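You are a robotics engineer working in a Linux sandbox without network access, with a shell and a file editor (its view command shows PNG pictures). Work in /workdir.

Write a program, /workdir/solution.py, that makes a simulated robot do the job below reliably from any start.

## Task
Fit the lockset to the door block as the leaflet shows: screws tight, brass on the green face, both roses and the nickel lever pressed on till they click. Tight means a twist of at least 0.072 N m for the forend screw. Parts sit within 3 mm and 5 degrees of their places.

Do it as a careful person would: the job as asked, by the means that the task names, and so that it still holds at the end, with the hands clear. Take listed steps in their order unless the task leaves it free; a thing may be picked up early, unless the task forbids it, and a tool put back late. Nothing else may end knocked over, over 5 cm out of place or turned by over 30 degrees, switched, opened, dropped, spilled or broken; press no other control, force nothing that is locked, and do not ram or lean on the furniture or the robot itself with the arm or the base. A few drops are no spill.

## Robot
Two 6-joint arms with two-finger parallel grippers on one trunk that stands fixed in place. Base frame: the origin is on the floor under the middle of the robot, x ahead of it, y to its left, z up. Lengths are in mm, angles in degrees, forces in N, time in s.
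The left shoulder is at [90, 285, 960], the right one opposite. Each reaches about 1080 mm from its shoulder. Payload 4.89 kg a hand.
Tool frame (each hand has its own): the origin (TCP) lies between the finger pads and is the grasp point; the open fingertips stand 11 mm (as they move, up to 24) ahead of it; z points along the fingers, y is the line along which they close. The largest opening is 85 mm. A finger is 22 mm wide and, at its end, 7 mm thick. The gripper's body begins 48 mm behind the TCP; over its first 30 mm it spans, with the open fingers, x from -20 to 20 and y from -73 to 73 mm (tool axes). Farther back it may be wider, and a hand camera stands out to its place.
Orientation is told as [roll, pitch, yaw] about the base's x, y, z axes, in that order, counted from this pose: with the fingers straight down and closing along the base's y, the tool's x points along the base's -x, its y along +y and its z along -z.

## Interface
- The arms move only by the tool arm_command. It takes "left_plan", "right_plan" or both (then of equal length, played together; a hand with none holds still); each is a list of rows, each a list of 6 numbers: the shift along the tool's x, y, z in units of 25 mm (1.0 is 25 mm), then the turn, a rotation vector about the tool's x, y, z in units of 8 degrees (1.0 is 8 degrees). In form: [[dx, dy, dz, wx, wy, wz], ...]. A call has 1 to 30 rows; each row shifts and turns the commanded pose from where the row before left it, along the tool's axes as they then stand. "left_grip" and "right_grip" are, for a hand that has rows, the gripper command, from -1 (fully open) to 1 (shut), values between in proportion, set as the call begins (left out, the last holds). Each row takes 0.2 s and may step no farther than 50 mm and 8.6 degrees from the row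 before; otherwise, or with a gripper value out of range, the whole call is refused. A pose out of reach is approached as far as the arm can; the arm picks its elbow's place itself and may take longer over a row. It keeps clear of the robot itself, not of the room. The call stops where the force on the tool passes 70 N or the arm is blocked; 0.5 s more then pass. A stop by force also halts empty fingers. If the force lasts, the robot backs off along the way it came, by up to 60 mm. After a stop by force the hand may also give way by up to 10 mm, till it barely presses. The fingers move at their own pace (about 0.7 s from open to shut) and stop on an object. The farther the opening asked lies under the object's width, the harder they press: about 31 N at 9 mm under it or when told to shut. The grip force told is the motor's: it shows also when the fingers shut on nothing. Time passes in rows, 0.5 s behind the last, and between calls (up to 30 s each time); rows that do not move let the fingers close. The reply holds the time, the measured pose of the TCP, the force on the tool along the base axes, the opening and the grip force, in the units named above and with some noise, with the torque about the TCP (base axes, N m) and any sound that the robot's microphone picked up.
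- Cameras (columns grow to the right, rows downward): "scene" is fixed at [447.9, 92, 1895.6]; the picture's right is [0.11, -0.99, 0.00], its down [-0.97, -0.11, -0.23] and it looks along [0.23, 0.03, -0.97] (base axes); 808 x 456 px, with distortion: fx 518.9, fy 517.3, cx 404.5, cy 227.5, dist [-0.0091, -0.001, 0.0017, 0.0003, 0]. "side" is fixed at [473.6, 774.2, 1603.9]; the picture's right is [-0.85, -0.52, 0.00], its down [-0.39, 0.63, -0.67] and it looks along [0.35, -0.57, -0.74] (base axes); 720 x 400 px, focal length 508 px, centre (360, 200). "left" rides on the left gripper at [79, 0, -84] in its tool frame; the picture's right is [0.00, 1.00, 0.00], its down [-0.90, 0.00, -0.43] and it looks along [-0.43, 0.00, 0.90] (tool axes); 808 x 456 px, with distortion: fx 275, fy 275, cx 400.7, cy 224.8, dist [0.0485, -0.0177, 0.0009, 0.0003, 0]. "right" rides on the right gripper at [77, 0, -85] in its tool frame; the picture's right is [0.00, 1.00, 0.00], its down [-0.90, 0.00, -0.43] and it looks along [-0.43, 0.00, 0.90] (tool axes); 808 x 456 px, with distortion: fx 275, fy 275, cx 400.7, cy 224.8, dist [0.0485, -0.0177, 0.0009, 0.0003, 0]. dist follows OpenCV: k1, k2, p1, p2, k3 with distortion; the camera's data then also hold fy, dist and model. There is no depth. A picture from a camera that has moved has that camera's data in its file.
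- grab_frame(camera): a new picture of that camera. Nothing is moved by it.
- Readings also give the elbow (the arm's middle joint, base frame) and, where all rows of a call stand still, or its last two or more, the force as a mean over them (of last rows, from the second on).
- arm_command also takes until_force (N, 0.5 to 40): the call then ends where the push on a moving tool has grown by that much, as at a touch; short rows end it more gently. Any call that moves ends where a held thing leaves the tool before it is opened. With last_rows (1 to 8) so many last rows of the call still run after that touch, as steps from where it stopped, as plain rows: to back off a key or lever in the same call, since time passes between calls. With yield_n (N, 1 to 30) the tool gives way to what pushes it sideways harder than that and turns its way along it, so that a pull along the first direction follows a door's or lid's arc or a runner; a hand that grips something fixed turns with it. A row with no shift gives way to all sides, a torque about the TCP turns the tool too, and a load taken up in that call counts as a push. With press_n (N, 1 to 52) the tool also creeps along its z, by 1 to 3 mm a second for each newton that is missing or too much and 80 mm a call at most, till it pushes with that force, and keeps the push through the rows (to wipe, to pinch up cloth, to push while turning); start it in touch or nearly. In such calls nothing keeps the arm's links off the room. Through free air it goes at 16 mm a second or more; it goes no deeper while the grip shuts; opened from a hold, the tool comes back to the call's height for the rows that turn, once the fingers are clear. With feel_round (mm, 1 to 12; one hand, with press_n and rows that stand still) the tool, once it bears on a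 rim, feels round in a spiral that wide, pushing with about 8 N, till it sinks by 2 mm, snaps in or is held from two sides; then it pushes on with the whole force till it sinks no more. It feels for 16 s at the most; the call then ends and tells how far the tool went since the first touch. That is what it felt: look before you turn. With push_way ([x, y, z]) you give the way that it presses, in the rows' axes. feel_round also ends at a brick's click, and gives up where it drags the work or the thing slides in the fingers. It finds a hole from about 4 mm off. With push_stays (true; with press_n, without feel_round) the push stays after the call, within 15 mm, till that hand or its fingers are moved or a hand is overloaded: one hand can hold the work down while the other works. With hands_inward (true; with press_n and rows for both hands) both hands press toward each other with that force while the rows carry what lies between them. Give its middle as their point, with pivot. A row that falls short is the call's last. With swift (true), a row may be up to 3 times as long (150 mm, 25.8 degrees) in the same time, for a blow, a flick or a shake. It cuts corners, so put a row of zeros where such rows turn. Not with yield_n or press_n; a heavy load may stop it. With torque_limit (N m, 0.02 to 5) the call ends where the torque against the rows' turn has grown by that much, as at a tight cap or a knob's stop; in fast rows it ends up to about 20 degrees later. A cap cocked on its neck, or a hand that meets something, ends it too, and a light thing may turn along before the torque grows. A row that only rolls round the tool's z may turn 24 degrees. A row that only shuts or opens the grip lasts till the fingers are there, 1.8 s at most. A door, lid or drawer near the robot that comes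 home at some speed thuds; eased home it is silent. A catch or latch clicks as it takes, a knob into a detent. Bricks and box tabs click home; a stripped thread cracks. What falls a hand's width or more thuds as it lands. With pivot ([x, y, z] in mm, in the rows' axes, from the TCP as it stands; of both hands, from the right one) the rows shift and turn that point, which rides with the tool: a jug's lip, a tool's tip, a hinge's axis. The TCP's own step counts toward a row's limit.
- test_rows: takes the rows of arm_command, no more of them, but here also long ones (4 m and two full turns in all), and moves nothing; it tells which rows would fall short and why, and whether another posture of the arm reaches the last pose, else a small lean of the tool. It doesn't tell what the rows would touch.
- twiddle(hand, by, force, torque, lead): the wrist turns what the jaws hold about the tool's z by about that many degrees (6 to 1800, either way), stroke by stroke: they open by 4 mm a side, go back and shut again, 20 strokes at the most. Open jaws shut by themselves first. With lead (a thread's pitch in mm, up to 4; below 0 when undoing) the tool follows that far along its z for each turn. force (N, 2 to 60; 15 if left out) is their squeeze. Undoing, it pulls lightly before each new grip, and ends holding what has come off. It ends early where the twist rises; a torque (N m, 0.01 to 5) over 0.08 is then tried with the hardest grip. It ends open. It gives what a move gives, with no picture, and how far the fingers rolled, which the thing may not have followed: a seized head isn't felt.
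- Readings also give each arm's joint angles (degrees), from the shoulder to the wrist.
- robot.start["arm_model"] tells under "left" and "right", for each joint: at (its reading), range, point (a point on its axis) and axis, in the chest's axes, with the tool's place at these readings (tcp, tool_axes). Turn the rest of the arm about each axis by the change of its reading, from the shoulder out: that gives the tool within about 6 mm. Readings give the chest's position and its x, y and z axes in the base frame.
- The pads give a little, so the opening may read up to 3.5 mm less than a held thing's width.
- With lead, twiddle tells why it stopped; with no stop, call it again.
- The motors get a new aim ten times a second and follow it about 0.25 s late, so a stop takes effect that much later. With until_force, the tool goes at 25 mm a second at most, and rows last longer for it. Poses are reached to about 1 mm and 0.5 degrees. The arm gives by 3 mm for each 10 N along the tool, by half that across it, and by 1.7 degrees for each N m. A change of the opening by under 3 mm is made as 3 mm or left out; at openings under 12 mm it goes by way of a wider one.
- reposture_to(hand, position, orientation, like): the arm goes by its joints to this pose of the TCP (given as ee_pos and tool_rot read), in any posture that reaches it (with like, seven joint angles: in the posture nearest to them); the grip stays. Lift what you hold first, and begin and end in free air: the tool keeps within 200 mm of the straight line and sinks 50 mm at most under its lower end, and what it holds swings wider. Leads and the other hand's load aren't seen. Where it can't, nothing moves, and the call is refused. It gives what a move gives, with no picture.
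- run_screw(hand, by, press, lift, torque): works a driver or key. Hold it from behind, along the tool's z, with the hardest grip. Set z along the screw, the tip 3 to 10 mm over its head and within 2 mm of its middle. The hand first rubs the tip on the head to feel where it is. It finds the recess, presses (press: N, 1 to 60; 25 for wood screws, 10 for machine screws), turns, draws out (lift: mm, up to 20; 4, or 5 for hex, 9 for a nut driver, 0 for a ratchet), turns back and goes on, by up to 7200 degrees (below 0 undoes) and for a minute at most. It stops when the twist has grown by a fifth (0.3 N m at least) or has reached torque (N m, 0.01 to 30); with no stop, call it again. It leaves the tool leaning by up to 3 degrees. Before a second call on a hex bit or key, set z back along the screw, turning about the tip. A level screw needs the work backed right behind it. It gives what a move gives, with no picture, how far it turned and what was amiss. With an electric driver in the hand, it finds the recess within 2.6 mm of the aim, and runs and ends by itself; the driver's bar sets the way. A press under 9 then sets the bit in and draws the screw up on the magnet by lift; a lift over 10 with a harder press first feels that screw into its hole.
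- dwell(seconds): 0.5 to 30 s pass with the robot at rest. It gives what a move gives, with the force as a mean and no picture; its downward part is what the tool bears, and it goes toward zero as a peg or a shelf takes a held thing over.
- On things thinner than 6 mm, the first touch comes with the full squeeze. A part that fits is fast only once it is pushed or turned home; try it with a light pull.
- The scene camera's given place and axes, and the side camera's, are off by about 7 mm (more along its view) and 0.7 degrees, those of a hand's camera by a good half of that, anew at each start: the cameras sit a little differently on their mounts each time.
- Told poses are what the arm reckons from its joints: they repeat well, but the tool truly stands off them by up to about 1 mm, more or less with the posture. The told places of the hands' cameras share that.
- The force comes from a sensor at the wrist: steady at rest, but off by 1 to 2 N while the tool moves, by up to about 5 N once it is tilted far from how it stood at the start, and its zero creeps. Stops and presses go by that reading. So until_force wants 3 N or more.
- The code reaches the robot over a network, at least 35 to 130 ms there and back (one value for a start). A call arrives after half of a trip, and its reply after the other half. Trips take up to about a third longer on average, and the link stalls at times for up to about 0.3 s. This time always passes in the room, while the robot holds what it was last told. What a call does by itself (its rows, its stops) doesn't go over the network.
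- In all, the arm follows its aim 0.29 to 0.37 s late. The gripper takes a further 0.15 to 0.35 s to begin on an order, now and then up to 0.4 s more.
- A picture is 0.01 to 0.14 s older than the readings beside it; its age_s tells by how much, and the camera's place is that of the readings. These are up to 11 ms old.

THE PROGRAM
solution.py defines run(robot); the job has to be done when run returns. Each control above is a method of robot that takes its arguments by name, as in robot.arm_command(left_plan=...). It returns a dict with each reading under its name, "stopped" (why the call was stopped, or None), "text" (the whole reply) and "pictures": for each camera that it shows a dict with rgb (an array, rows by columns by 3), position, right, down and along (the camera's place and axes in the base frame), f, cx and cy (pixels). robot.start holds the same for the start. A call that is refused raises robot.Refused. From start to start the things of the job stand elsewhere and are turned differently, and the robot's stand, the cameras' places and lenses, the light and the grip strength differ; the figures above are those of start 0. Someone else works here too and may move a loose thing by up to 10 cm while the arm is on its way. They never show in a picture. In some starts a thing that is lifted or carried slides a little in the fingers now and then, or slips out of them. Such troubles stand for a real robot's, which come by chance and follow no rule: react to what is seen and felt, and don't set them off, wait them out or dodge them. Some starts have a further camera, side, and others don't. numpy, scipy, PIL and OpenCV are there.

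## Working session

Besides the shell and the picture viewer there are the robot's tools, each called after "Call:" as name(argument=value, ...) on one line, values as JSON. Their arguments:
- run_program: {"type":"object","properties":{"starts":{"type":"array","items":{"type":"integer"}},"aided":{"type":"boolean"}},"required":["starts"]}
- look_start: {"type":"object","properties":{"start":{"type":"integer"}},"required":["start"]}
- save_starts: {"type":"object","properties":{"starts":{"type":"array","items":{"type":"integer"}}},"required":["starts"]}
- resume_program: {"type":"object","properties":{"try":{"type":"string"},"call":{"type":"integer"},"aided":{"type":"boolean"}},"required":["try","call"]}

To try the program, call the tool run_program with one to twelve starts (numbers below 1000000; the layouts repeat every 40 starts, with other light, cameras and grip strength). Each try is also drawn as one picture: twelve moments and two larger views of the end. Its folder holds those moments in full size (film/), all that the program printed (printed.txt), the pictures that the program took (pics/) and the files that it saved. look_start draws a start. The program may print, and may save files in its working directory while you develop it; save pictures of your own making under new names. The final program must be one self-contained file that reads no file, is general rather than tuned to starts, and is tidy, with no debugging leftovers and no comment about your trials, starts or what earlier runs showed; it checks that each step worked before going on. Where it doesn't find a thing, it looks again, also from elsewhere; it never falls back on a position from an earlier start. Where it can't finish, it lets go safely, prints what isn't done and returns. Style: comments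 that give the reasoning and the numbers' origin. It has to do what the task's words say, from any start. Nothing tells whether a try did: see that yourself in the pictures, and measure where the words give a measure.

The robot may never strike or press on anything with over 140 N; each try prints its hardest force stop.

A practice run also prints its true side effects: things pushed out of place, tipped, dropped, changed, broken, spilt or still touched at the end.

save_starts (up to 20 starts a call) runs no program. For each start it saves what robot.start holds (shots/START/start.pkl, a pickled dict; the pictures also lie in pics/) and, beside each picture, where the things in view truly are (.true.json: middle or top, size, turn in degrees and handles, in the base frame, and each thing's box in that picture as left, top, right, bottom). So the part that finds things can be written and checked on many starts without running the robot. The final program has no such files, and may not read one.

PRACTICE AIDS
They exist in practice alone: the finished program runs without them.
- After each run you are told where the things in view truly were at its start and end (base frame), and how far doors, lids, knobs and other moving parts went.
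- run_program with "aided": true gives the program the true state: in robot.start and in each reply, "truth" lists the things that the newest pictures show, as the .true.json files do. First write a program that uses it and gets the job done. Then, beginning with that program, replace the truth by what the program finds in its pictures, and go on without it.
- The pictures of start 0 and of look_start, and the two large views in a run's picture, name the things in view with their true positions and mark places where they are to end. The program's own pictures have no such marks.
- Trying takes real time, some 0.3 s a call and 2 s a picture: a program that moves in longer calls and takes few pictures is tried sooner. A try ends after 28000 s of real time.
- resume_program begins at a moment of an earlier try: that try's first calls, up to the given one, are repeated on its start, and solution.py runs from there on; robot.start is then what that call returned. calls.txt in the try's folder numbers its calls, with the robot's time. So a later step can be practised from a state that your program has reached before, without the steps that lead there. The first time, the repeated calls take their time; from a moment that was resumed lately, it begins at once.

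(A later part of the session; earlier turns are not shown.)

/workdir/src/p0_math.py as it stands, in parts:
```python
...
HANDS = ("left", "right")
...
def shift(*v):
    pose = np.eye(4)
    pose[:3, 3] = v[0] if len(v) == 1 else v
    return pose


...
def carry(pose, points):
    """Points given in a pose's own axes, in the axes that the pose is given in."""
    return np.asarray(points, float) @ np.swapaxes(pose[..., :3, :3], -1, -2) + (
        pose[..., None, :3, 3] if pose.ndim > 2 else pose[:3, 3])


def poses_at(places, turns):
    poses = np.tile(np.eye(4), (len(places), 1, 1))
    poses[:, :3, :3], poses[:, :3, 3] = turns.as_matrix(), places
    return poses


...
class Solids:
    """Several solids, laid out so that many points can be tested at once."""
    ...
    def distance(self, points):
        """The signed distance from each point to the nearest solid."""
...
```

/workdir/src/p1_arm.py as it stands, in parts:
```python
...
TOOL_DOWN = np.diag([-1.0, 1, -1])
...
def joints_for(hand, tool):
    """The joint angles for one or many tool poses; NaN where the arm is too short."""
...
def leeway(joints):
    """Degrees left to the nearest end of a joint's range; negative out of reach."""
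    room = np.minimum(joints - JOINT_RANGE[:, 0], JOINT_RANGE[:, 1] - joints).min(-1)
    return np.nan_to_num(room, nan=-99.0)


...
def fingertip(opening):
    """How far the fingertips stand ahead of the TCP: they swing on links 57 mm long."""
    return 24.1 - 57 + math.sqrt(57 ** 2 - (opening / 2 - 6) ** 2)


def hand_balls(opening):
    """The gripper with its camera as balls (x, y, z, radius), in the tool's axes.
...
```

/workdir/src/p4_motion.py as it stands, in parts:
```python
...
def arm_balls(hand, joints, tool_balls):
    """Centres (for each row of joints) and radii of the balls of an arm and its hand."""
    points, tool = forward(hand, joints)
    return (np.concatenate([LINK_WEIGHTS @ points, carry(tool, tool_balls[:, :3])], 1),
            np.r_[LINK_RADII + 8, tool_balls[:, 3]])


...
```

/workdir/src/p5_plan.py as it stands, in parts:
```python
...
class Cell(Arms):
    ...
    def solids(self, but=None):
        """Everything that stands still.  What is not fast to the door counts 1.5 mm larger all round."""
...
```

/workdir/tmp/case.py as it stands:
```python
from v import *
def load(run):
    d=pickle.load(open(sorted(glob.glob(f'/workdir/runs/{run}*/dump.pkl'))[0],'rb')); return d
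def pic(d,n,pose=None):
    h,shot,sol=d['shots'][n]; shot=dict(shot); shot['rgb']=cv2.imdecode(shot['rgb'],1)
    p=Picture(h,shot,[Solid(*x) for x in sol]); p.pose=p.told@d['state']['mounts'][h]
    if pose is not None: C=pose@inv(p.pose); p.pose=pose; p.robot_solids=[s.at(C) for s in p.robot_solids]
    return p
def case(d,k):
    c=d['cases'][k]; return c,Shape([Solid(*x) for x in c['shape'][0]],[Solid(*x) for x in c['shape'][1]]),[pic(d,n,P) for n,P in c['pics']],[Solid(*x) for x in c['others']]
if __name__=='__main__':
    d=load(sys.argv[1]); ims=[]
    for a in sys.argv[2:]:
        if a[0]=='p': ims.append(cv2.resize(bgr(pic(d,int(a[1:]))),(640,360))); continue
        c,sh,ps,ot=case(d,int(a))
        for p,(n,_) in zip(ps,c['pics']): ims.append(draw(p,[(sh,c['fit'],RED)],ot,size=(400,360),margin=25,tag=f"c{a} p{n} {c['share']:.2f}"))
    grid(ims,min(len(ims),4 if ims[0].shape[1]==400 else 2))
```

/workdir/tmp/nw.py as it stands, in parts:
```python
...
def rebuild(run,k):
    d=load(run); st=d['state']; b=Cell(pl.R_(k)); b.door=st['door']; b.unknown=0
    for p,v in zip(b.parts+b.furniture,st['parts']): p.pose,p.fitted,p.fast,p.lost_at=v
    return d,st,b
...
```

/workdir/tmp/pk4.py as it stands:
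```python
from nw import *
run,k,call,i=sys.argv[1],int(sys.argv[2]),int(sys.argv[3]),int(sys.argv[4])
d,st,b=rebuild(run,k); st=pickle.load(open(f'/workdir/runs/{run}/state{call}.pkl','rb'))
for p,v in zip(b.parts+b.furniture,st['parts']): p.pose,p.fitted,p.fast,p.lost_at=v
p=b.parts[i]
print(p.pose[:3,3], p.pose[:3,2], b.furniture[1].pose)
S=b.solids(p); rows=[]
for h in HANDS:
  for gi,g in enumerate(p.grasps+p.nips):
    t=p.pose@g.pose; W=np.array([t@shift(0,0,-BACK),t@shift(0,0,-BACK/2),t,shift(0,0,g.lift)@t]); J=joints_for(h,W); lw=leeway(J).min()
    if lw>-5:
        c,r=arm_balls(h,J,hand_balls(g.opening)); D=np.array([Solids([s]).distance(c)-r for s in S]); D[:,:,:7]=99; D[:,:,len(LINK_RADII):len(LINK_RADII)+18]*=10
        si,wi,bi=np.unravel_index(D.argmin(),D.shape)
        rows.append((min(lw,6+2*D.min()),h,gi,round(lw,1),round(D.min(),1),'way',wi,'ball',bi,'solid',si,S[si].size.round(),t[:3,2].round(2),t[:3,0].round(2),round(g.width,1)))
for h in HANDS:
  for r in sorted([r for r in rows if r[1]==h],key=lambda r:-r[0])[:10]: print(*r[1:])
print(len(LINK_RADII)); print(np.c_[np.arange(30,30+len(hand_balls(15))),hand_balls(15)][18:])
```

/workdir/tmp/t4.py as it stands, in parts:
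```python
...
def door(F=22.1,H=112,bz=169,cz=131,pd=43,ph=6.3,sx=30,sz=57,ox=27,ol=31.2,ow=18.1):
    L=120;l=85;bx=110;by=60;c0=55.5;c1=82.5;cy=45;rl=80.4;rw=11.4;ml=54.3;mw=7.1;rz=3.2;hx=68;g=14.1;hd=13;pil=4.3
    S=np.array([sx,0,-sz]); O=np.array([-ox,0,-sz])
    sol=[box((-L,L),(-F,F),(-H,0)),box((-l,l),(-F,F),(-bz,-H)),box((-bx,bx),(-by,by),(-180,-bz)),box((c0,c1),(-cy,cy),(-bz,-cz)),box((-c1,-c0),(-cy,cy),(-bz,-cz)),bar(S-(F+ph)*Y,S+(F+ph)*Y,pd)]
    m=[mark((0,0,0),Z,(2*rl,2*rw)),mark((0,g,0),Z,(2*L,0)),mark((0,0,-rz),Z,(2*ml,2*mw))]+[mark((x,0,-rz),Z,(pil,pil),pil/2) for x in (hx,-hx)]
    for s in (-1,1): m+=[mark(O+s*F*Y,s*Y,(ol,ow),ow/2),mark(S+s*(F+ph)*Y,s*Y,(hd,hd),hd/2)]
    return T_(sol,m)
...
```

```bash
cd /workdir/tmp; sed -i 's/^p=b.parts\[i\]/p=b.parts[i]; b.parts[0].pose=b.door@b.parts[0].home; b.parts[0].fitted=True/' pk4.py; python pk4.py 069_start25 25 44 1; grep -n 'tool block' ../runs/069_start25/log.txt | head -5; python - <<'E'
import pickle,numpy as np
np.set_printoptions(precision=2,suppress=True)
for c in (44,81):
    st=pickle.load(open(f'/workdir/runs/069_start25/state{c}.pkl','rb')); print(st['unknown'],[None if p[0] is None else p[0][:3,3] for p in st['parts']])
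E
```

```text
[902.76 -24.43 723.27] [-0.84 -0.53  0.11] [[  -0.03   -1.     -0.01  893.42]
 [   1.     -0.03    0.01 -146.52]
 [  -0.01   -0.01    1.    718.64]
 [   0.      0.      0.      1.  ]]
left 401 3.1 -19.6 way 0 ball 65 solid 3 [240.  44. 112.] [ 0.01 -0.34 -0.94] [-0.04  0.94 -0.34] 26.8
left 988 3.1 -19.6 way 0 ball 65 solid 3 [240.  44. 112.] [ 0.01 -0.34 -0.94] [ 0.04 -0.94  0.34] 26.8
left 388 8.1 -21.9 way 0 ball 65 solid 3 [240.  44. 112.] [ 0.04 -0.34 -0.94] [-0.1   0.93 -0.34] 27.1
left 975 8.1 -21.9 way 0 ball 65 solid 3 [240.  44. 112.] [ 0.04 -0.34 -0.94] [ 0.1  -0.93  0.34] 27.1
left 89 20.8 -23.4 way 1 ball 58 solid 33 [ 62.  62. 160.] [ 0.34  0.05 -0.94] [-0.93 -0.14 -0.34] 18.5
left 676 20.5 -23.4 way 1 ball 59 solid 33 [ 62.  62. 160.] [ 0.34  0.05 -0.94] [0.93 0.14 0.34] 18.5
left 962 11.9 -24.1 way 0 ball 67 solid 3 [240.  44. 112.] [ 0.06 -0.34 -0.94] [ 0.17 -0.92  0.34] 27.2
left 102 22.3 -25.1 way 2 ball 20 solid 13 [32.  9. 18.] [ 0.34  0.03 -0.94] [-0.94 -0.07 -0.34] 19.9
left 689 16.3 -25.1 way 2 ball 20 solid 13 [32.  9. 18.] [ 0.34  0.03 -0.94] [0.94 0.07 0.34] 19.9
left 11 2.8 -25.7 way 0 ball 58 solid 33 [ 62.  62. 160.] [ 0.29  0.18 -0.94] [-0.79 -0.5  -0.34] 8.8
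right 819 15.4 -18.0 way 2 ball 57 solid 30 [193.  73.  73.] [ 0.28 -0.2  -0.94] [ 0.76 -0.55  0.34] 27.2
right 1 20.3 -19.9 way 0 ball 44 solid 30 [193.  73.  73.] [ 0.11  0.07 -0.99] [-0.84 -0.53 -0.13] 8.8
right 4 8.0 -19.9 way 0 ball 39 solid 30 [193.  73.  73.] [ 0.11  0.07 -0.99] [0.84 0.53 0.13] 8.8
right 192 33.1 -19.9 way 0 ball 59 solid 3 [240.  44. 112.] [ 0.48 -0.21 -0.85] [-0.78  0.34 -0.53] 26.3
right 781 33.1 -19.9 way 0 ball 58 solid 3 [240.  44. 112.] [ 0.48 -0.21 -0.85] [ 0.78 -0.34  0.53] 26.3
right 832 12.0 -20.2 way 2 ball 18 solid 33 [ 62.  62. 160.] [ 0.26 -0.22 -0.94] [ 0.72 -0.6   0.34] 27.3
right 806 18.2 -20.3 way 2 ball 57 solid 30 [193.  73.  73.] [ 0.29 -0.18 -0.94] [ 0.8  -0.49  0.34] 27.1
right 206 20.7 -20.3 way 2 ball 56 solid 30 [193.  73.  73.] [ 0.3  -0.16 -0.94] [-0.83  0.44 -0.34] 26.8
right 793 20.7 -20.3 way 2 ball 57 solid 30 [193.  73.  73.] [ 0.3  -0.16 -0.94] [ 0.83 -0.44  0.34] 26.8
right 193 22.9 -20.4 way 2 ball 56 solid 30 [193.  73.  73.] [ 0.31 -0.14 -0.94] [-0.86  0.38 -0.34] 26.3
30
[[  48.     -5.    -17.5   -20.92   11.  ]
 [  49.     -5.     17.5   -20.92   11.  ]
 [  50.     -5.    -29.5   -20.92   11.  ]
 [  51.     -5.     29.5   -20.92   11.  ]
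 [  52.      5.    -17.5   -20.92   11.  ]
 [  53.      5.     17.5   -20.92   11.  ]
 [  54.      5.    -29.5   -20.92   11.  ]
 [  55.      5.     29.5   -20.92   11.  ]
 [  56.      0.    -41.8   -44.46   19.  ]
 [  57.      0.     41.8   -44.46   19.  ]
 [  58.      0.    -50.1   -74.     22.  ]
 [  59.      0.     50.1   -74.     22.  ]
 [  60.      0.    -22.    -68.     24.  ]
 [  61.      0.      0.    -68.     24.  ]
 [  62.      0.     22.    -68.     24.  ]
 [  63.      0.    -20.    -98.     38.  ]
 [  64.      0.     20.    -98.     38.  ]
 [  65.      0.      0.   -130.     47.  ]
 [  66.      0.      0.   -162.     48.  ]
 [  67.    -40.      0.   -104.     30.  ]
 [  68.     55.      0.   -108.     22.  ]
 [  69.     88.      0.    -98.     29.  ]]
5:  39    102  seek tool block 16 None 
67:  75    218   refit tool block c11 [pic23r pic24r pic25l] Fit([ 894.  -146.5  718.3] 0.72 n438) E[ 1.1 -1.9 -1.9]
83:  87    255   refit tool block c17 [pic28l pic29l pic30l] Fit([ 894.3 -144.8  719. ] 0.81 n499) E[ 1.4 -0.2 -1.2]
99:  97    283   refit tool block c23 [pic33l pic34l pic35l] Fit([ 894.2 -144.9  719.4] 0.78 n497) E[ 1.3 -0.2 -0.8]
115: 107    312   refit tool block c29 [pic38l pic39l pic40l] Fit([ 894.2 -144.9  719.3] 0.81 n491) E[ 1.2 -0.2 -0.9]
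0 [array([873.98, 206.07, 809.23]), array([902.76, -24.43, 723.27]), array([ 812.25, -223.69,  723.86]), array([767.02, -45.17, 718.99]), array([621.7 ,  38.75, 765.41]), array([848.44, 414.92, 719.3 ]), array([663.81, 272.06, 727.32]), array([ 653.28, -234.56,  728.87]), array([1005.59,  398.  ,  719.85]), array([ 893.42, -146.52,  718.64]), array([874.15, 205.53, 718.43]), array([ 680.91, -101.08,  718.94])]
0 [array([770.82,  79.46, 899.15]), None, array([ 812.25, -223.69,  723.86]), array([767.02, -45.17, 718.99]), array([621.7 ,  38.75, 765.41]), array([848.44, 414.92, 719.3 ]), array([663.81, 272.06, 727.32]), array([ 653.28, -234.56,  728.87]), array([1005.59,  398.  ,  719.85]), array([ 893.42, -146.52,  718.64]), array([874.15, 205.53, 718.43]), array([ 680.91, -101.08,  718.94])]
```

```bash
cd /workdir/tmp; cat > pk5.py <<'E'
from nw import *
run,k,call,i=sys.argv[1],int(sys.argv[2]),int(sys.argv[3]),int(sys.argv[4])
d,st,b=rebuild(run,k); st=pickle.load(open(f'/workdir/runs/{run}/state{call}.pkl','rb'))
for p,v in zip(b.parts+b.furniture,st['parts']): p.pose,p.fitted,p.fast,p.lost_at=v
p=b.parts[i]; b.parts[0].pose=b.door@b.parts[0].home; b.parts[0].fitted=True
S=b.solids(p); SS=Solids(S); c0=carry(p.pose,(0,0,-11)); c0[2]=722
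rng=np.random.default_rng(0); N=60000
az=rng.uniform(0,360,N); tilt=rng.uniform(-65,65,N); lean=rng.uniform(-45,45,N)
R=(Rotation.from_euler('z',az[:,None],degrees=True)*Rotation.from_matrix(TOOL_DOWN)*Rotation.from_euler('x',lean[:,None],degrees=True)*Rotation.from_euler('y',tilt[:,None],degrees=True))
for op in (0,24):
  T=poses_at(np.tile(c0,(N,1)),R)@shift(0,0,-fingertip(op))
  T[:,2,3]+=11*np.abs(np.sin(np.radians(tilt)))
  for h in HANDS:
    J=joints_for(h,T); lw=leeway(J); ok=np.flatnonzero(lw>2)
    out=[]
    for ch in np.array_split(ok,20):
        c,r=arm_balls(h,J[ch],hand_balls(op)); D=SS.distance(c)-r; D[:,:7]=99; D[:,30:48]=99
        out+=list(zip(D.min(1),D.argmin(1),ch))
    out.sort(reverse=True)
    for lim in (3,12,45):
        for g,bi,n in [o for o in out if abs(lean[o[2]])<lim][:3]: print(op,h,lim,'gap %.1f ball %d lw %.0f tilt %.0f lean %.0f'%(g,bi,lw[n],tilt[n],lean[n]),'z',T[n,:3,2].round(2),'x',T[n,:3,0].round(2))
E
python pk5.py 069_start25 25 44 1
```

```text
0 left 3 gap -1.9 ball 57 lw 9 tilt 10 lean 1 z [ 0.12 -0.12 -0.99] x [ 0.6  -0.78  0.17]
0 left 3 gap -2.2 ball 57 lw 13 tilt 11 lean 1 z [ 0.14 -0.13 -0.98] x [ 0.63 -0.75  0.19]
0 left 3 gap -3.1 ball 57 lw 9 tilt 10 lean -0 z [ 0.11 -0.14 -0.98] x [ 0.66 -0.73  0.18]
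0 left 12 gap 1.1 ball 68 lw 6 tilt -7 lean -7 z [ 0.1  -0.15 -0.98] x [ 0.26  0.96 -0.12]
0 left 12 gap -0.1 ball 56 lw 6 tilt 3 lean 10 z [ 0.1  -0.15 -0.98] x [-0.67 -0.74  0.05]
0 left 12 gap -0.5 ball 22 lw 10 tilt -5 lean -9 z [ 0.12 -0.14 -0.98] x [ 0.33  0.94 -0.09]
0 left 45 gap 1.1 ball 68 lw 6 tilt -7 lean -7 z [ 0.1  -0.15 -0.98] x [ 0.26  0.96 -0.12]
0 left 45 gap -0.1 ball 56 lw 6 tilt 3 lean 10 z [ 0.1  -0.15 -0.98] x [-0.67 -0.74  0.05]
0 left 45 gap -0.5 ball 22 lw 10 tilt -5 lean -9 z [ 0.12 -0.14 -0.98] x [ 0.33  0.94 -0.09]
0 right 3 gap -7.4 ball 57 lw 26 tilt 21 lean 3 z [ 0.32 -0.16 -0.93] x [ 0.77 -0.53  0.36]
0 right 3 gap -7.6 ball 57 lw 28 tilt 25 lean -0 z [ 0.37 -0.19 -0.91] x [ 0.81 -0.41  0.42]
0 right 3 gap -8.9 ball 18 lw 19 tilt 19 lean -1 z [ 0.28 -0.18 -0.94] x [ 0.82 -0.47  0.33]
0 right 12 gap -3.4 ball 66 lw 28 tilt 22 lean 8 z [ 0.36 -0.17 -0.92] x [ 0.64 -0.67  0.37]
0 right 12 gap -4.5 ball 69 lw 24 tilt 17 lean 7 z [ 0.29 -0.13 -0.95] x [ 0.63 -0.72  0.29]
0 right 12 gap -5.0 ball 67 lw 19 tilt 4 lean -10 z [ 0.18 -0.02 -0.98] x [0.46 0.89 0.07]
0 right 45 gap 5.3 ball 61 lw 42 tilt -9 lean 44 z [ 0.7   0.04 -0.71] x [-0.06 -0.99 -0.11]
0 right 45 gap 5.0 ball 67 lw 42 tilt -9 lean 43 z [ 0.7   0.02 -0.72] x [-0.09 -0.99 -0.12]
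0 right 45 gap 4.0 ball 56 lw 43 tilt -12 lean 43 z [ 0.69  0.04 -0.72] x [-0.1  -0.98 -0.16]
24 left 3 gap -6.3 ball 57 lw 9 tilt 10 lean 1 z [ 0.12 -0.12 -0.99] x [ 0.6  -0.78  0.17]
24 left 3 gap -7.0 ball 57 lw 13 tilt 11 lean 1 z [ 0.14 -0.13 -0.98] x [ 0.63 -0.75  0.19]
24 left 3 gap -7.9 ball 57 lw 11 tilt 10 lean 1 z [ 0.13 -0.13 -0.98] x [ 0.64 -0.75  0.18]
24 left 12 gap 1.1 ball 68 lw 6 tilt -7 lean -7 z [ 0.1  -0.15 -0.98] x [ 0.26  0.96 -0.12]
24 left 12 gap -0.1 ball 56 lw 6 tilt 3 lean 10 z [ 0.1  -0.15 -0.98] x [-0.67 -0.74  0.05]
24 left 12 gap -0.5 ball 22 lw 10 tilt -5 lean -9 z [ 0.12 -0.14 -0.98] x [ 0.33  0.94 -0.09]
24 left 45 gap 1.1 ball 68 lw 6 tilt -7 lean -7 z [ 0.1  -0.15 -0.98] x [ 0.26  0.96 -0.12]
24 left 45 gap -0.1 ball 56 lw 6 tilt 3 lean 10 z [ 0.1  -0.15 -0.98] x [-0.67 -0.74  0.05]
24 left 45 gap -0.5 ball 22 lw 10 tilt -5 lean -9 z [ 0.12 -0.14 -0.98] x [ 0.33  0.94 -0.09]
24 right 3 gap -11.2 ball 51 lw 13 tilt 7 lean -2 z [ 0.11  0.05 -0.99] x [0.74 0.66 0.12]
24 right 3 gap -11.2 ball 18 lw 18 tilt 18 lean 2 z [ 0.26 -0.18 -0.95] x [ 0.74 -0.59  0.32]
24 right 3 gap -12.2 ball 67 lw 7 tilt 6 lean -0 z [ 0.07  0.07 -1.  ] x [0.67 0.73 0.1 ]
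24 right 12 gap -5.0 ball 67 lw 19 tilt 4 lean -10 z [ 0.18 -0.02 -0.98] x [0.46 0.89 0.07]
24 right 12 gap -5.2 ball 57 lw 23 tilt 6 lean -10 z [ 0.21 -0.01 -0.98] x [0.53 0.84 0.11]
24 right 12 gap -7.3 ball 57 lw 22 tilt 7 lean -9 z [ 0.2   0.01 -0.98] x [0.58 0.81 0.12]
24 right 45 gap 3.4 ball 56 lw 44 tilt -12 lean 33 z [ 0.57 -0.   -0.82] x [-0.26 -0.95 -0.18]
24 right 45 gap 2.3 ball 67 lw 43 tilt -8 lean 42 z [ 0.67 -0.01 -0.74] x [-0.12 -0.99 -0.1 ]
24 right 45 gap 2.0 ball 56 lw 43 tilt -15 lean 34 z [ 0.6  -0.02 -0.8 ] x [-0.32 -0.92 -0.22]
```

```bash
cd /workdir; cp -r src src_bak9; cat tmp/ed.py; cat res.sh; sed -n 110,194p src/p4_motion.py; cat src/p6_eyes.py
```

```text
import re,os
os.chdir('/workdir/src')
def sub(f,a,b,n=1):
    s=open(f).read(); assert s.count(a)>=1,(f,a); open(f,'w').write(s.replace(a,b) if n==0 else s.replace(a,b,n))
def body(f,name,new):
    s=open(f).read(); m=re.search(r'^    def '+name+r'\(.*?(?=^    def |^    @|^\S|\Z)',s,re.S|re.M); assert m,name
    tail=re.search(r'\n*\Z',m.group(0)).group(0)
    open(f,'w').write(s[:m.start()]+(new.strip('\n')+tail if new else '')+s[m.end():])
P0,P1,P2,P3,P4,P5,P6,P7='p0_math.py p1_arm.py p2_parts.py p3_vision.py p4_motion.py p5_plan.py p6_eyes.py p7_job.py'.split()
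#!/bin/sh
# res.sh RUN CALL : build solution.py that resumes at that state
cd /workdir; sh be.sh dev.py
python - "$1" "$2" <<'P'
import sys,glob
b=open(glob.glob(f'/workdir/runs/{sys.argv[1]}*/state{sys.argv[2]}.pkl')[0],'rb').read()
s=open('/workdir/solution.py').read().replace('STATE=None; CALL0=0',f'STATE={b!r}; CALL0={sys.argv[2]}')
open('/workdir/solution.py','w').write(s)
P
            reply = getattr(self.robot, control)(**arguments)
        except self.robot.Refused as refusal:
            raise Trouble(f"the robot refused {control}: {refusal}") from refusal
        self.now = {**self.now, **reply}
        self.snaps += any(sound in str(reply.get("heard")) for sound in ("snap", "click"))
        return reply

    def tool(self, hand):
        pose = shift(self.now[hand + "_ee_pos"])
        pose[:3, :3] = Rotation.from_euler("xyz", self.now[hand + "_tool_rot"], degrees=True).as_matrix() @ TOOL_DOWN
        return pose

    def joints(self, hand):
        return np.delete(np.array(self.now[hand + "_joint angles"], float), 2)

    def opening(self, hand):
        return self.now[hand + "_opening"]

    def play(self, hand, poses, opening=None, still=1, start=None, **options):
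        """Send the tool through these poses, one row each.  Returns why it stopped, or None.

        Rows count from the commanded pose: start tells that pose where a load holds the tool off it.
        """
        poses = [self.tool(hand) if start is None else start, *poses]
        rows = [(step_of(inv(a) @ b) / [25, 25, 25, 8, 8, 8]).tolist() for a, b in zip(poses, poses[1:])]
        rows += [[0.0] * 6] * still
        if opening is not None:
            options[hand + "_grip"] = float(np.clip(1 - 2 * opening / 85, -1, 1))
        for first in range(0, len(rows), 30):
            reply = self.call("arm_command", **{hand + "_plan": rows[first:first + 30]}, **options)
            if reply["stopped"] or "out of reach" in reply["text"]:
                return reply["stopped"] or "out of reach"
        return None

    def grip(self, hand, opening):
        self.play(hand, [], opening)
        return self.opening(hand)

    def straight(self, hand, pose, step=20.0, **options):
        distance, angle = apart(self.tool(hand), pose)
        count = max(1, math.ceil(distance / step), math.ceil(angle / 6))
        return self.play(hand, line(self.tool(hand), pose, count), **options)

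    def settle(self, hand, pose, point=None, **options):
        """Go to a pose as exactly as can be.  Returns why the hand stopped, or None.

        The tool stands on a grid of about 1.1 mm and half a degree.  So a small error is
        only corrected in part, lest it hop to and fro; and what is left, square to the
        z axis of the pose point (in the tool's axes), is taken out there by a slight turn.
        """
        stopped = self.straight(hand, pose, 5.0, still=2, **options)
        for _ in range(3):
            if not stopped and apart(self.tool(hand), pose)[0] > 0.8:
                stopped = self.play(hand, line(self.tool(hand), pose, 5)[2:3], still=2, **options)
        for _ in range(2 * (point is not None)):
            error = carry(inv(self.tool(hand) @ point), (pose @ point)[:3, 3])[:2]
            if not stopped and np.linalg.norm(error) > 0.25:
                swing = np.cross(point[:3, 3], point[:3, :2].T) * math.pi / 180
                degrees = swing.T @ np.linalg.solve(swing @ swing.T + 0.02 * np.eye(2), error)
                stopped = self.play(hand, [self.tool(hand) @ pose_of(np.r_[0 * Z, degrees])], still=2, **options)
        return stopped

    def press(self, hand, way, force, rows=8, **options):
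        """Press along a way, given in the base frame."""
        return self.play(hand, [], still=rows, press_n=force, push_way=(way @ self.tool(hand)[:3, :3]).tolist(), **options)

    def follow(self, hand, path, opening=None):
        """Go through these joint angles, in rows as long as the robot takes them.

        The arm follows late, and would cut the corners if it did not pause at each.
        """
        poses = []
        start = joints_for(hand, self.tool(hand))
        for a, b in zip([start, *path[1:-1]], path[1:]):
            count = max(1, math.ceil(np.abs(b - a).max() / 8))
            while True:
                leg = forward(hand, np.linspace(a, b, count + 1))[1]
                steps = np.array([apart(p, q) for p, q in zip(leg, leg[1:])])
                excess = (steps / [45, 8]).max()
                if excess <= 1:
                    break
                count = math.ceil(count * excess)
            poses += [*leg[1:], leg[-1], leg[-1]]
        return self.play(hand, poses, opening, still=0)



# ---------------------------------------------------------------------------
# Looking about.
# ---------------------------------------------------------------------------

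def camera_turns():
    """Many ways to hold a camera that looks level or downward along its z."""
    turns = np.tile(np.eye(4), (4000, 1, 1))
    turns[:, :3, :3] = Rotation.random(len(turns), random_state=2).as_matrix()
    return turns[turns[:, 2, 2] < 0.1]


# The share of a shape's lines that lie on edges: from which a find is taken as it is, from
# which it is taken after a close look, and from which a thing known to be there is measured.
SURE, LIKELY, FAINTLY = 0.72, 0.5, 0.35
CAMERA_TURNS = camera_turns()
# The spots where a loose part may lie within the arms' reach, in the door's axes.
TABLE_SPOTS = np.array([(x, y, 5 - DOOR_HEIGHT) for x in range(-185, 260, 30) for y in range(-555, 560, 30)], float)
# What a fallen one may lie on: the table, the clamp's foot, the two blocks or the door; and where its middle may be.
LEDGES = (0, 11, 18, 43.6, DOOR_HEIGHT)
FALL_SPOTS = np.array([(x, y, ledge + 5 - DOOR_HEIGHT) for x in range(-194, 300, 8) for y in range(-600, 600, 8)
                       for ledge in LEDGES], float)


def levelled(part, pose, others):
    """A free fit is off by some degrees.  If it is within 11 of a way to rest on something level, it is made to rest so."""
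    if part.shape is SCREW:   # it looks alike however it is rolled, but its grasps come from above
        pose = frame(pose[:3, 3], pose[:3, 2], Z)
    middle = carry(pose, part.shape.middle)
    for rest, twin, ledge in itertools.product(part.rests, part.shape.twins, LEDGES):
        up = pose[:3, :3] @ (rest @ twin)[2, :3]
        drop = middle[2] - TABLE - ledge - carry(rest, part.shape.middle)[2]
        if up[2] > 0.98 and abs(drop) < 3.5:
            tip = turn(np.cross(up, Z), math.degrees(math.acos(min(up[2], 1))))
            level = shift(middle - drop * Z) @ tip @ shift(-middle) @ pose
            raised, sunk = gaps(part.shape, np.array([shift(0, 0, 3), shift(0, 0, -3)]) @ level, others)
            if raised > 0 and (sunk < 0 or not ledge):
                return level
    return pose


class Eyes(Cell):
    """The arms as bearers of cameras."""

    def __init__(self, robot):
        super().__init__(robot)
        self.pictures = []
        self.mounts = {hand: np.eye(4) for hand in HANDS}   # from each camera's told place to its true one
        self.glare = dict.fromkeys(HANDS, 0.0)
        self.lenses = {}                                     # each camera's told place in its tool's axes
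        for hand in HANDS:
            shot = robot.start["pictures"].get(hand) or self.call("grab_frame", camera=hand)["pictures"][hand]
            self.lenses[hand] = inv(self.tool(hand)) @ frame(shot["position"], shot["along"], shot["right"])

    def arm(self, hand):
        return arm_solids(hand, self.joints(hand), self.tool(hand), self.opening(hand))

    def snap(self, hand):
        shot = self.call("grab_frame", camera=hand)["pictures"][hand]
        picture = Picture(hand, shot, self.arm("left") + self.arm("right"))
        picture.pose = picture.told @ self.mounts[hand]
        self.glare[hand] += (picture.glare - self.glare[hand]) / 3
        self.pictures = self.pictures[-29:] + [picture]
        return picture

    def look(self, hands, points, distance, way=-Z, unlike=(), across=(), but=None):
        """Take a picture of these points with one of these hands.

        It is taken from about this far, as nearly along way and at right angles to the ways
        in across as can be, and from another side than the pictures in unlike.  but is the
        part that the points lie on.
        """
        views = []
        for hand in hands:
            other, opening = OTHER[hand], self.opening(hand) if self.held(hand) else 85
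            farther = np.repeat([1, 1.3, 1.7], len(CAMERA_TURNS))
            aims = np.tile(CAMERA_TURNS, (3, 1, 1))
            aims[:, :3, 3] = points.mean(0) - aims[:, :3, 2] * distance * farther[:, None]
            cameras = aims @ turn(X, -11)   # the fingers stand in the picture's lower part
            tools = cameras @ inv(self.lenses[hand])
            joints = joints_for(hand, tools)
            worth = (aims[:, :3, 2] @ way - sum((aims[:, :3, 2] @ v) ** 2 for v in across) - 0.5 * np.log(farther)
                     - 0.5 * self.glare[hand] - np.nan_to_num(np.abs(joints - self.joints(hand)) @ JOINT_COST) / 2500)
            for picture in unlike:
                alike = aims[:, :3, 2] @ unit(points.mean(0) - picture.pose[:3, 3])
                worth -= 0.4 * np.exp(8 * (alike - 1)) + 0.06 * cameras[:, :3, 0] @ picture.pose[:3, 0] / len(unlike)
            order = [k for k in np.argsort(-worth) if leeway(joints[k]) > 8][:400]
            if not order:
                continue
            busy = self.busy(other)
            space = Space(hand, self.riding(hand, opening), self.solids(), self.bulk(other) if busy else None)
            others = self.things(but) + (self.arm(other) if busy else [])
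            for k in np.array(order)[space.clearance(joints[order]) > 15][:60]:
                local = carry(inv(cameras[k]), points)
                seen = (np.abs(local[:, :2]) < local[:, 2:] * (1.3, 0.75)).all(1) & ~hidden(
                    points, cameras[k][:3, 3], others + [s.at(tools[k]) for s in hand_solids(opening)])
                views.append((worth[k] + 1.5 * seen.mean(), hand, tools[k], opening))
        for _, hand, tool, opening in sorted(views, key=lambda view: -view[0])[:4]:
            try:
                self.park(OTHER[hand])
                self.move(hand, tool, None if self.held(hand) else opening)
                return self.snap(hand)
            except NoWay:
                continue
        raise NoWay("no camera can be brought to a place with a view")

    def explore(self, pictures, tried, near=None):
        """Look at the spot of the table that these pictures show worst, and that is not among tried.

        Spots near the given place come first, or else those near the door.
        """
        spots, others = carry(self.door, TABLE_SPOTS), self.things()
        far = np.abs(TABLE_SPOTS[:, 1]) / 2000 if near is None else np.linalg.norm((spots - near)[:, :2], axis=1) / 500
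        shown = np.where(Solids(others).distance(spots) < 12, np.inf, far)
        for picture in pictures:
            eye = picture.pose[:3, 3]
            seen = picture.project(spots)[1] & ~hidden(spots, eye, others + picture.robot_solids)
            shown += seen * sharpness(eye[2] - TABLE, ((spots - eye) ** 2).sum(1)) * (1 - 0.8 * picture.glare)
        for spot in tried:
            shown += 0.7 * (np.linalg.norm(spots - spot, axis=1) < 120)
        tried.append(spots[shown.argmin()])
        around = (np.linalg.norm(spots - tried[-1], axis=1) < 130) & (shown < shown.min() + 0.4)
        pictures.append(self.look(HANDS, spots[around], 400))

    def find_door(self):
        """Look down on the table from high up, and from further places until the door is seen."""
        for count, (hand, y) in enumerate((("left", 200), ("right", -80), ("left", 480), ("right", -350),
                                           ("left", -50), ("right", 200))):
            self.move(hand, frame((620, y, 1140), -Z, -X) @ turn(Y, -12), 85)
            self.snap(hand)
            if count:
                overhead = Overhead(self.pictures, shift(420, -600, TABLE), (800, 1400), [])
                fits = [fit(DOOR, pose @ turn(Z, half), [picture], (8, 8, 5, 0.7, 0.7, 3))
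                        for pose in overhead.search(DOOR, shift(0, 0, DOOR_HEIGHT), 3) for half in (0, 180)
                        for picture in best_views(DOOR, pose, self.pictures, [], 2)]
                best = max(fits, key=lambda seen: seen.share * min(seen.count, 300))
                if best.share > 0.7 and best.count > 250:
                    return frame((*best.pose[:2, 3], TABLE + DOOR_HEIGHT), Z, best.pose[:3, 0])
        raise Trouble("the door block is not to be seen")

    def survey(self):
        """Find the door, calibrate the cameras on it, and take pictures of all the table."""
        self.door = self.find_door()
        points = carry(self.door, [(x, y, z) for x in (-125, 0, 125) for y in (-25, 25) for z in (2, -110)])
        for hand in HANDS:
            taken = []
            for distance in (300, 380, 300, 380):
                taken.append(self.look([hand], points, distance, unlike=taken))
        for _ in range(2):
            self.door, self.mounts = calibrate(self.pictures, self.door)
        pictures, tried = list(self.pictures), []
        for _ in range(6):
            self.explore(pictures, tried)
        self.take_stock(pictures, tried)
        self.unknown = 0

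    def take_stock(self, pictures, tried):
        """Find all things whose places are not known, taking more pictures while one is missing.

        The large ones come first, so that their edges are not taken for those of small ones.
        """
        for part in self.furniture + sorted(self.parts, key=lambda part: -part.shape.radius):
            doubtful = []
            for more, least in ((0, SURE), (2, SURE - 0.08), (3, LIKELY + 0.05), (3, LIKELY), (2, LIKELY - 0.08)):
                if self.where(part) is None:
                    for _ in range(more):
                        self.explore(pictures, tried, part.lost_at)
                    self.seek(part, pictures, doubtful)
                    best = max(doubtful, key=part.credit, default=None)
                    if part.pose is None and best and part.credit(best) > (min(least, LIKELY) if part.lost_at is None else least):
                        part.pose = best.pose
            if part.shape is TOOL_BLOCK and all(tall.pose is not None for tall in self.furniture[:2]):
                self.unknown = min(self.unknown, 110)   # the lock in its block is the tallest of the rest

    def seek(self, part, pictures, doubtful):
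        """Seek a thing in these pictures, and look closer at what may be it.  What stays in doubt is added to doubtful."""
        lock, block = self.parts[0], self.furniture[2]
        patch, yaws = (self.door @ TABLE_CORNER, TABLE_SIZE), (0, 360)
        if part.shape is LEAFLET:
            patch, yaws = (self.door @ LEAFLET_PATCH[0], LEAFLET_PATCH[1]), (-35, 35)
        if part in (lock, block) and self.where(lock) is None:
            for seen in candidates(LOADED_BLOCK, block.rests, pictures, self.things(but=block), patch)[:1]:
                if seen.share > SURE:
                    block.pose, lock.pose = seen.pose, seen.pose @ LOCK_IN_BLOCK
                    return
        others, fallen = self.things(), part in self.parts and part.lost_at is not None
        found = candidates(part.shape, part.rests, pictures, others, patch, part.brass, yaws)[:3]
        if fallen:
            strays, spots = self.strays(part, pictures), carry(self.door, FALL_SPOTS)
            gap = Solids(strays.others).distance(spots)
            spots = spots[(gap > 1) & (np.minimum(gap, spots[:, 2] - TABLE) < 5 + 0.3 * part.shape.radius)]
            odds = np.exp(-np.linalg.norm((spots - part.lost_at)[:, :2], axis=1) / 1000)
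            found += self.leaning(part, strays, [strays.search(part.shape, spot)
                                                 for spot in strays.heaps(spots, odds, 0.7 * part.shape.radius, 8)])
        looks = 0
        for seen in sorted(found, key=part.credit, reverse=True):
            if looks == 3 or any(part.same(seen.pose, other.pose) and other.share > seen.share - 0.1 for other in doubtful):
                continue
            if part in self.parts and (fallen or seen.share < SURE):
                close, looks = [], looks + 1
                for _ in range(2):
                    with contextlib.suppress(NoWay):
                        close.append(self.look_at(part, seen.pose, close))
                pictures += close
                seen = self.remeasure(part, seen.pose, close)
            if part.credit(seen) > SURE:
                part.pose = seen.pose
                return
            doubtful.append(seen)

    def strays(self, part, pictures):
        """The edges in these pictures that nothing but this part accounts for."""
        plain, busy = [(DOOR, self.door)], [FLOOR.at(self.door)]
        for other in self.parts + self.furniture:
            if other is not part and self.where(other) is not None:
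                if other in self.furniture[2:] or (other.fitted and other.shape is LOCK):
                    plain.append((other.shape, other.pose))
                else:
                    busy += other.shape.at(self.where(other))
        return Strays(pictures, plain, busy)

    @staticmethod
    def leaning(part, strays, fits):
        """Those of these free fits that can be of a fallen part.  With the freedom to lean, any fit gains some 0.04."""
        return [seen._replace(pose=levelled(part, seen.pose, strays.others), share=seen.share - 0.04) for seen in fits
                if seen.share > FAINTLY and gaps(part.shape, seen.pose[None], strays.others)[0] > -4
                and of_colour(part.brass, part.shape, seen.pose, strays.pictures, strays.others)]

    def remeasure(self, part, pose, pictures):
        """The best fit of a part near this pose in close pictures."""
        if not pictures:
            return Fit(pose, 0.0, 0, None)
        others, middle, reach = self.things(but=part), carry(pose, part.shape.middle), 20 + part.shape.radius
        patch = shift(*middle[:2] - reach, TABLE), (2 * reach, 2 * reach)
        fits = candidates(part.shape, part.rests, pictures, others, patch, part.brass)
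        if part.lost_at is None:
            fits.append(fit_lying(part.shape, pose, pictures, others))
        else:
            strays = self.strays(part, pictures)
            fits += self.leaning(part, strays, [strays.search(part.shape, middle), fit_free(part.shape, pose, pictures, others)])
        return max(fits, key=lambda seen: seen.share, default=Fit(pose, 0.0, 0, None))

    def look_at(self, part, pose, unlike=(), **options):
        points = carry(pose, part.shape.balls[::1 + len(part.shape.balls) // 20, :3])
        return self.look([hand for hand in HANDS if not self.busy(hand)], points, 160 + 1.2 * part.shape.radius,
                         unlike=unlike, but=part, **options)

    def refit(self, part, pictures):
        """Fit a lying thing anew.  If it is not plainly where it was, someone may have moved it by up to 10 cm."""
        others = self.things(but=part)
        seen = fit_lying(part.shape, part.pose, pictures, others, 3.0)
        if seen.share < SURE:
            reach = 110 + part.shape.radius
            patch = shift(*carry(part.pose, part.shape.middle)[:2] - reach, TABLE), (2 * reach, 2 * reach)
            for elsewhere in candidates(part.shape, part.rests, pictures, others, patch, part.brass)[:1]:
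                if elsewhere.share > max(seen.share + 0.12, LIKELY):
                    return elsewhere
        return seen

    def review(self, pictures, but=None):
        """Note it if these pictures show a loose thing plainly elsewhere than it was thought to be."""
        for part in self.furniture[1:] + self.parts:
            if part is not but and part.pose is not None and not part.fitted:
                middle = carry(part.pose, part.shape.middle)
                if any(p.project(middle[None])[1][0] and np.linalg.norm(p.pose[:3, 3] - middle) < 400 for p in pictures):
                    seen = self.refit(part, pictures)
                    if seen.share > SURE and np.linalg.norm(carry(seen.pose, part.shape.middle) - middle) > 8:
                        part.pose = seen.pose

    def find(self, part):
        """Seek a missing thing: round the place where it was lost, then all over the table."""
        pictures = []
        if part.lost_at is not None:
            points = np.c_[part.lost_at[:2] + 90 * np.r_[CORNERS, [[0, 0]]], np.full(5, TABLE + 5)]
            for _ in range(3):
                pictures.append(self.look(HANDS, points, 330, unlike=pictures))
            self.review(pictures)
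        self.take_stock(pictures, [])
        if part.pose is None:
            raise Trouble(f"the {part.name} is nowhere to be seen")

    def register(self, picture, part):
        """Put a picture right by what it shows of the door round a part's place.  Returns the correction.

        That takes out what the arm misjudges of its own pose, and what is left of the camera's error.
        """
        fitted = [other for other in self.parts if other.fitted and other is not part]
        pieces = [(DOOR, np.eye(4))] + [(other.shape, inv(self.door) @ other.pose) for other in fitted]
        solids, marks = [], []
        for shape, pose in pieces:
            cover = Solids(shape.at(pose))
            marks = [m for m in marks if cover.distance(m.pose[None, :3, 3])[0] > 0.3] + [m.at(pose) for m in shape.marks]
            solids += shape.at(pose)
        others = self.things(but=DOOR) + (part.shape.at(part.pose) if part.fitted else [])
        seen = fit(Shape(solids, marks), self.door, [picture], (1.5, 1.5, 1.5, 0.3, 0.3, 0.3), others, self.door @ part.home)
        correction = self.door @ inv(seen.pose) if seen.share > LIKELY and seen.count > 60 else np.eye(4)
        picture.pose = correction @ picture.pose
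        picture.robot_solids = [s.at(correction) for s in picture.robot_solids]
        return correction

    def gauge(self, part, pictures, correction=np.eye(4)):
        """Measure how a part really lies in its hand, whose pose is off by correction.  Returns whether it was seen.

        The flat pads let it slide between them and turn about their closing line, but little else.
        """
        tool, others = correction @ self.tool(part.hand), self.things(but=part)
        pose, pads = tool @ inv(part.grasp.pose), tool @ shift(0, 0, fingertip(part.grasp.width) - 6)
        seen = fit(part.shape, pose, pictures, (1.5, 0.7, 1.5, 1, 2.5, 1), others, pads)
        for swing in (0, 25, -25, 50, -50, 75, -75):
            if seen.share < (LIKELY if swing else SURE - 0.1):
                farther = fit(part.shape, pads @ turn(Y, swing) @ inv(pads) @ pose, pictures, (5, 1, 5, 3, 12, 3), others, pads)
                seen = farther if farther.share > max(seen.share + 0.1, LIKELY * bool(swing)) else seen
        if seen.share > FAINTLY:
            step = step_of(inv(pose) @ seen.pose)
            step[5] *= part.shape not in (ROSE, SCREW)   # how a round part is turned cannot be seen
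            part.grasp = part.grasp.but(inv(pose @ pose_of(step)) @ tool)
        return seen.share > FAINTLY

    def inspect(self, part):
        """How far a part in the door is from home, seen from two sides; None if it is not there."""
        home = self.door @ part.home
        pose = part.pose if part.fitted else home
        pictures = []
        for _ in range(2):
            pictures.append(self.look_at(part, pose, pictures, way=-0.5 * unit(Z + home[:3, 2]), across=[0.75 * home[:3, 2]]))
            self.register(pictures[-1], part)
        others = self.things(but=part)
        outs = [carry(inv(home), pose[:3, 3])[2]] if part.fitted else np.arange(0, part.stroke - 4, 10)
        seen = max((fit(part.shape, home @ shift(0, 0, out), pictures, (0.6, 0.6, 4, 0.7, 0.7, 0.7), others) for out in outs),
                   key=lambda seen: seen.share)
        if seen.share < (FAINTLY if part.fitted else SURE):
            return None
        out = carry(inv(home), seen.pose[:3, 3])[2]
        part.pose, part.fitted = home @ shift(0, 0, out), True
        return out
```

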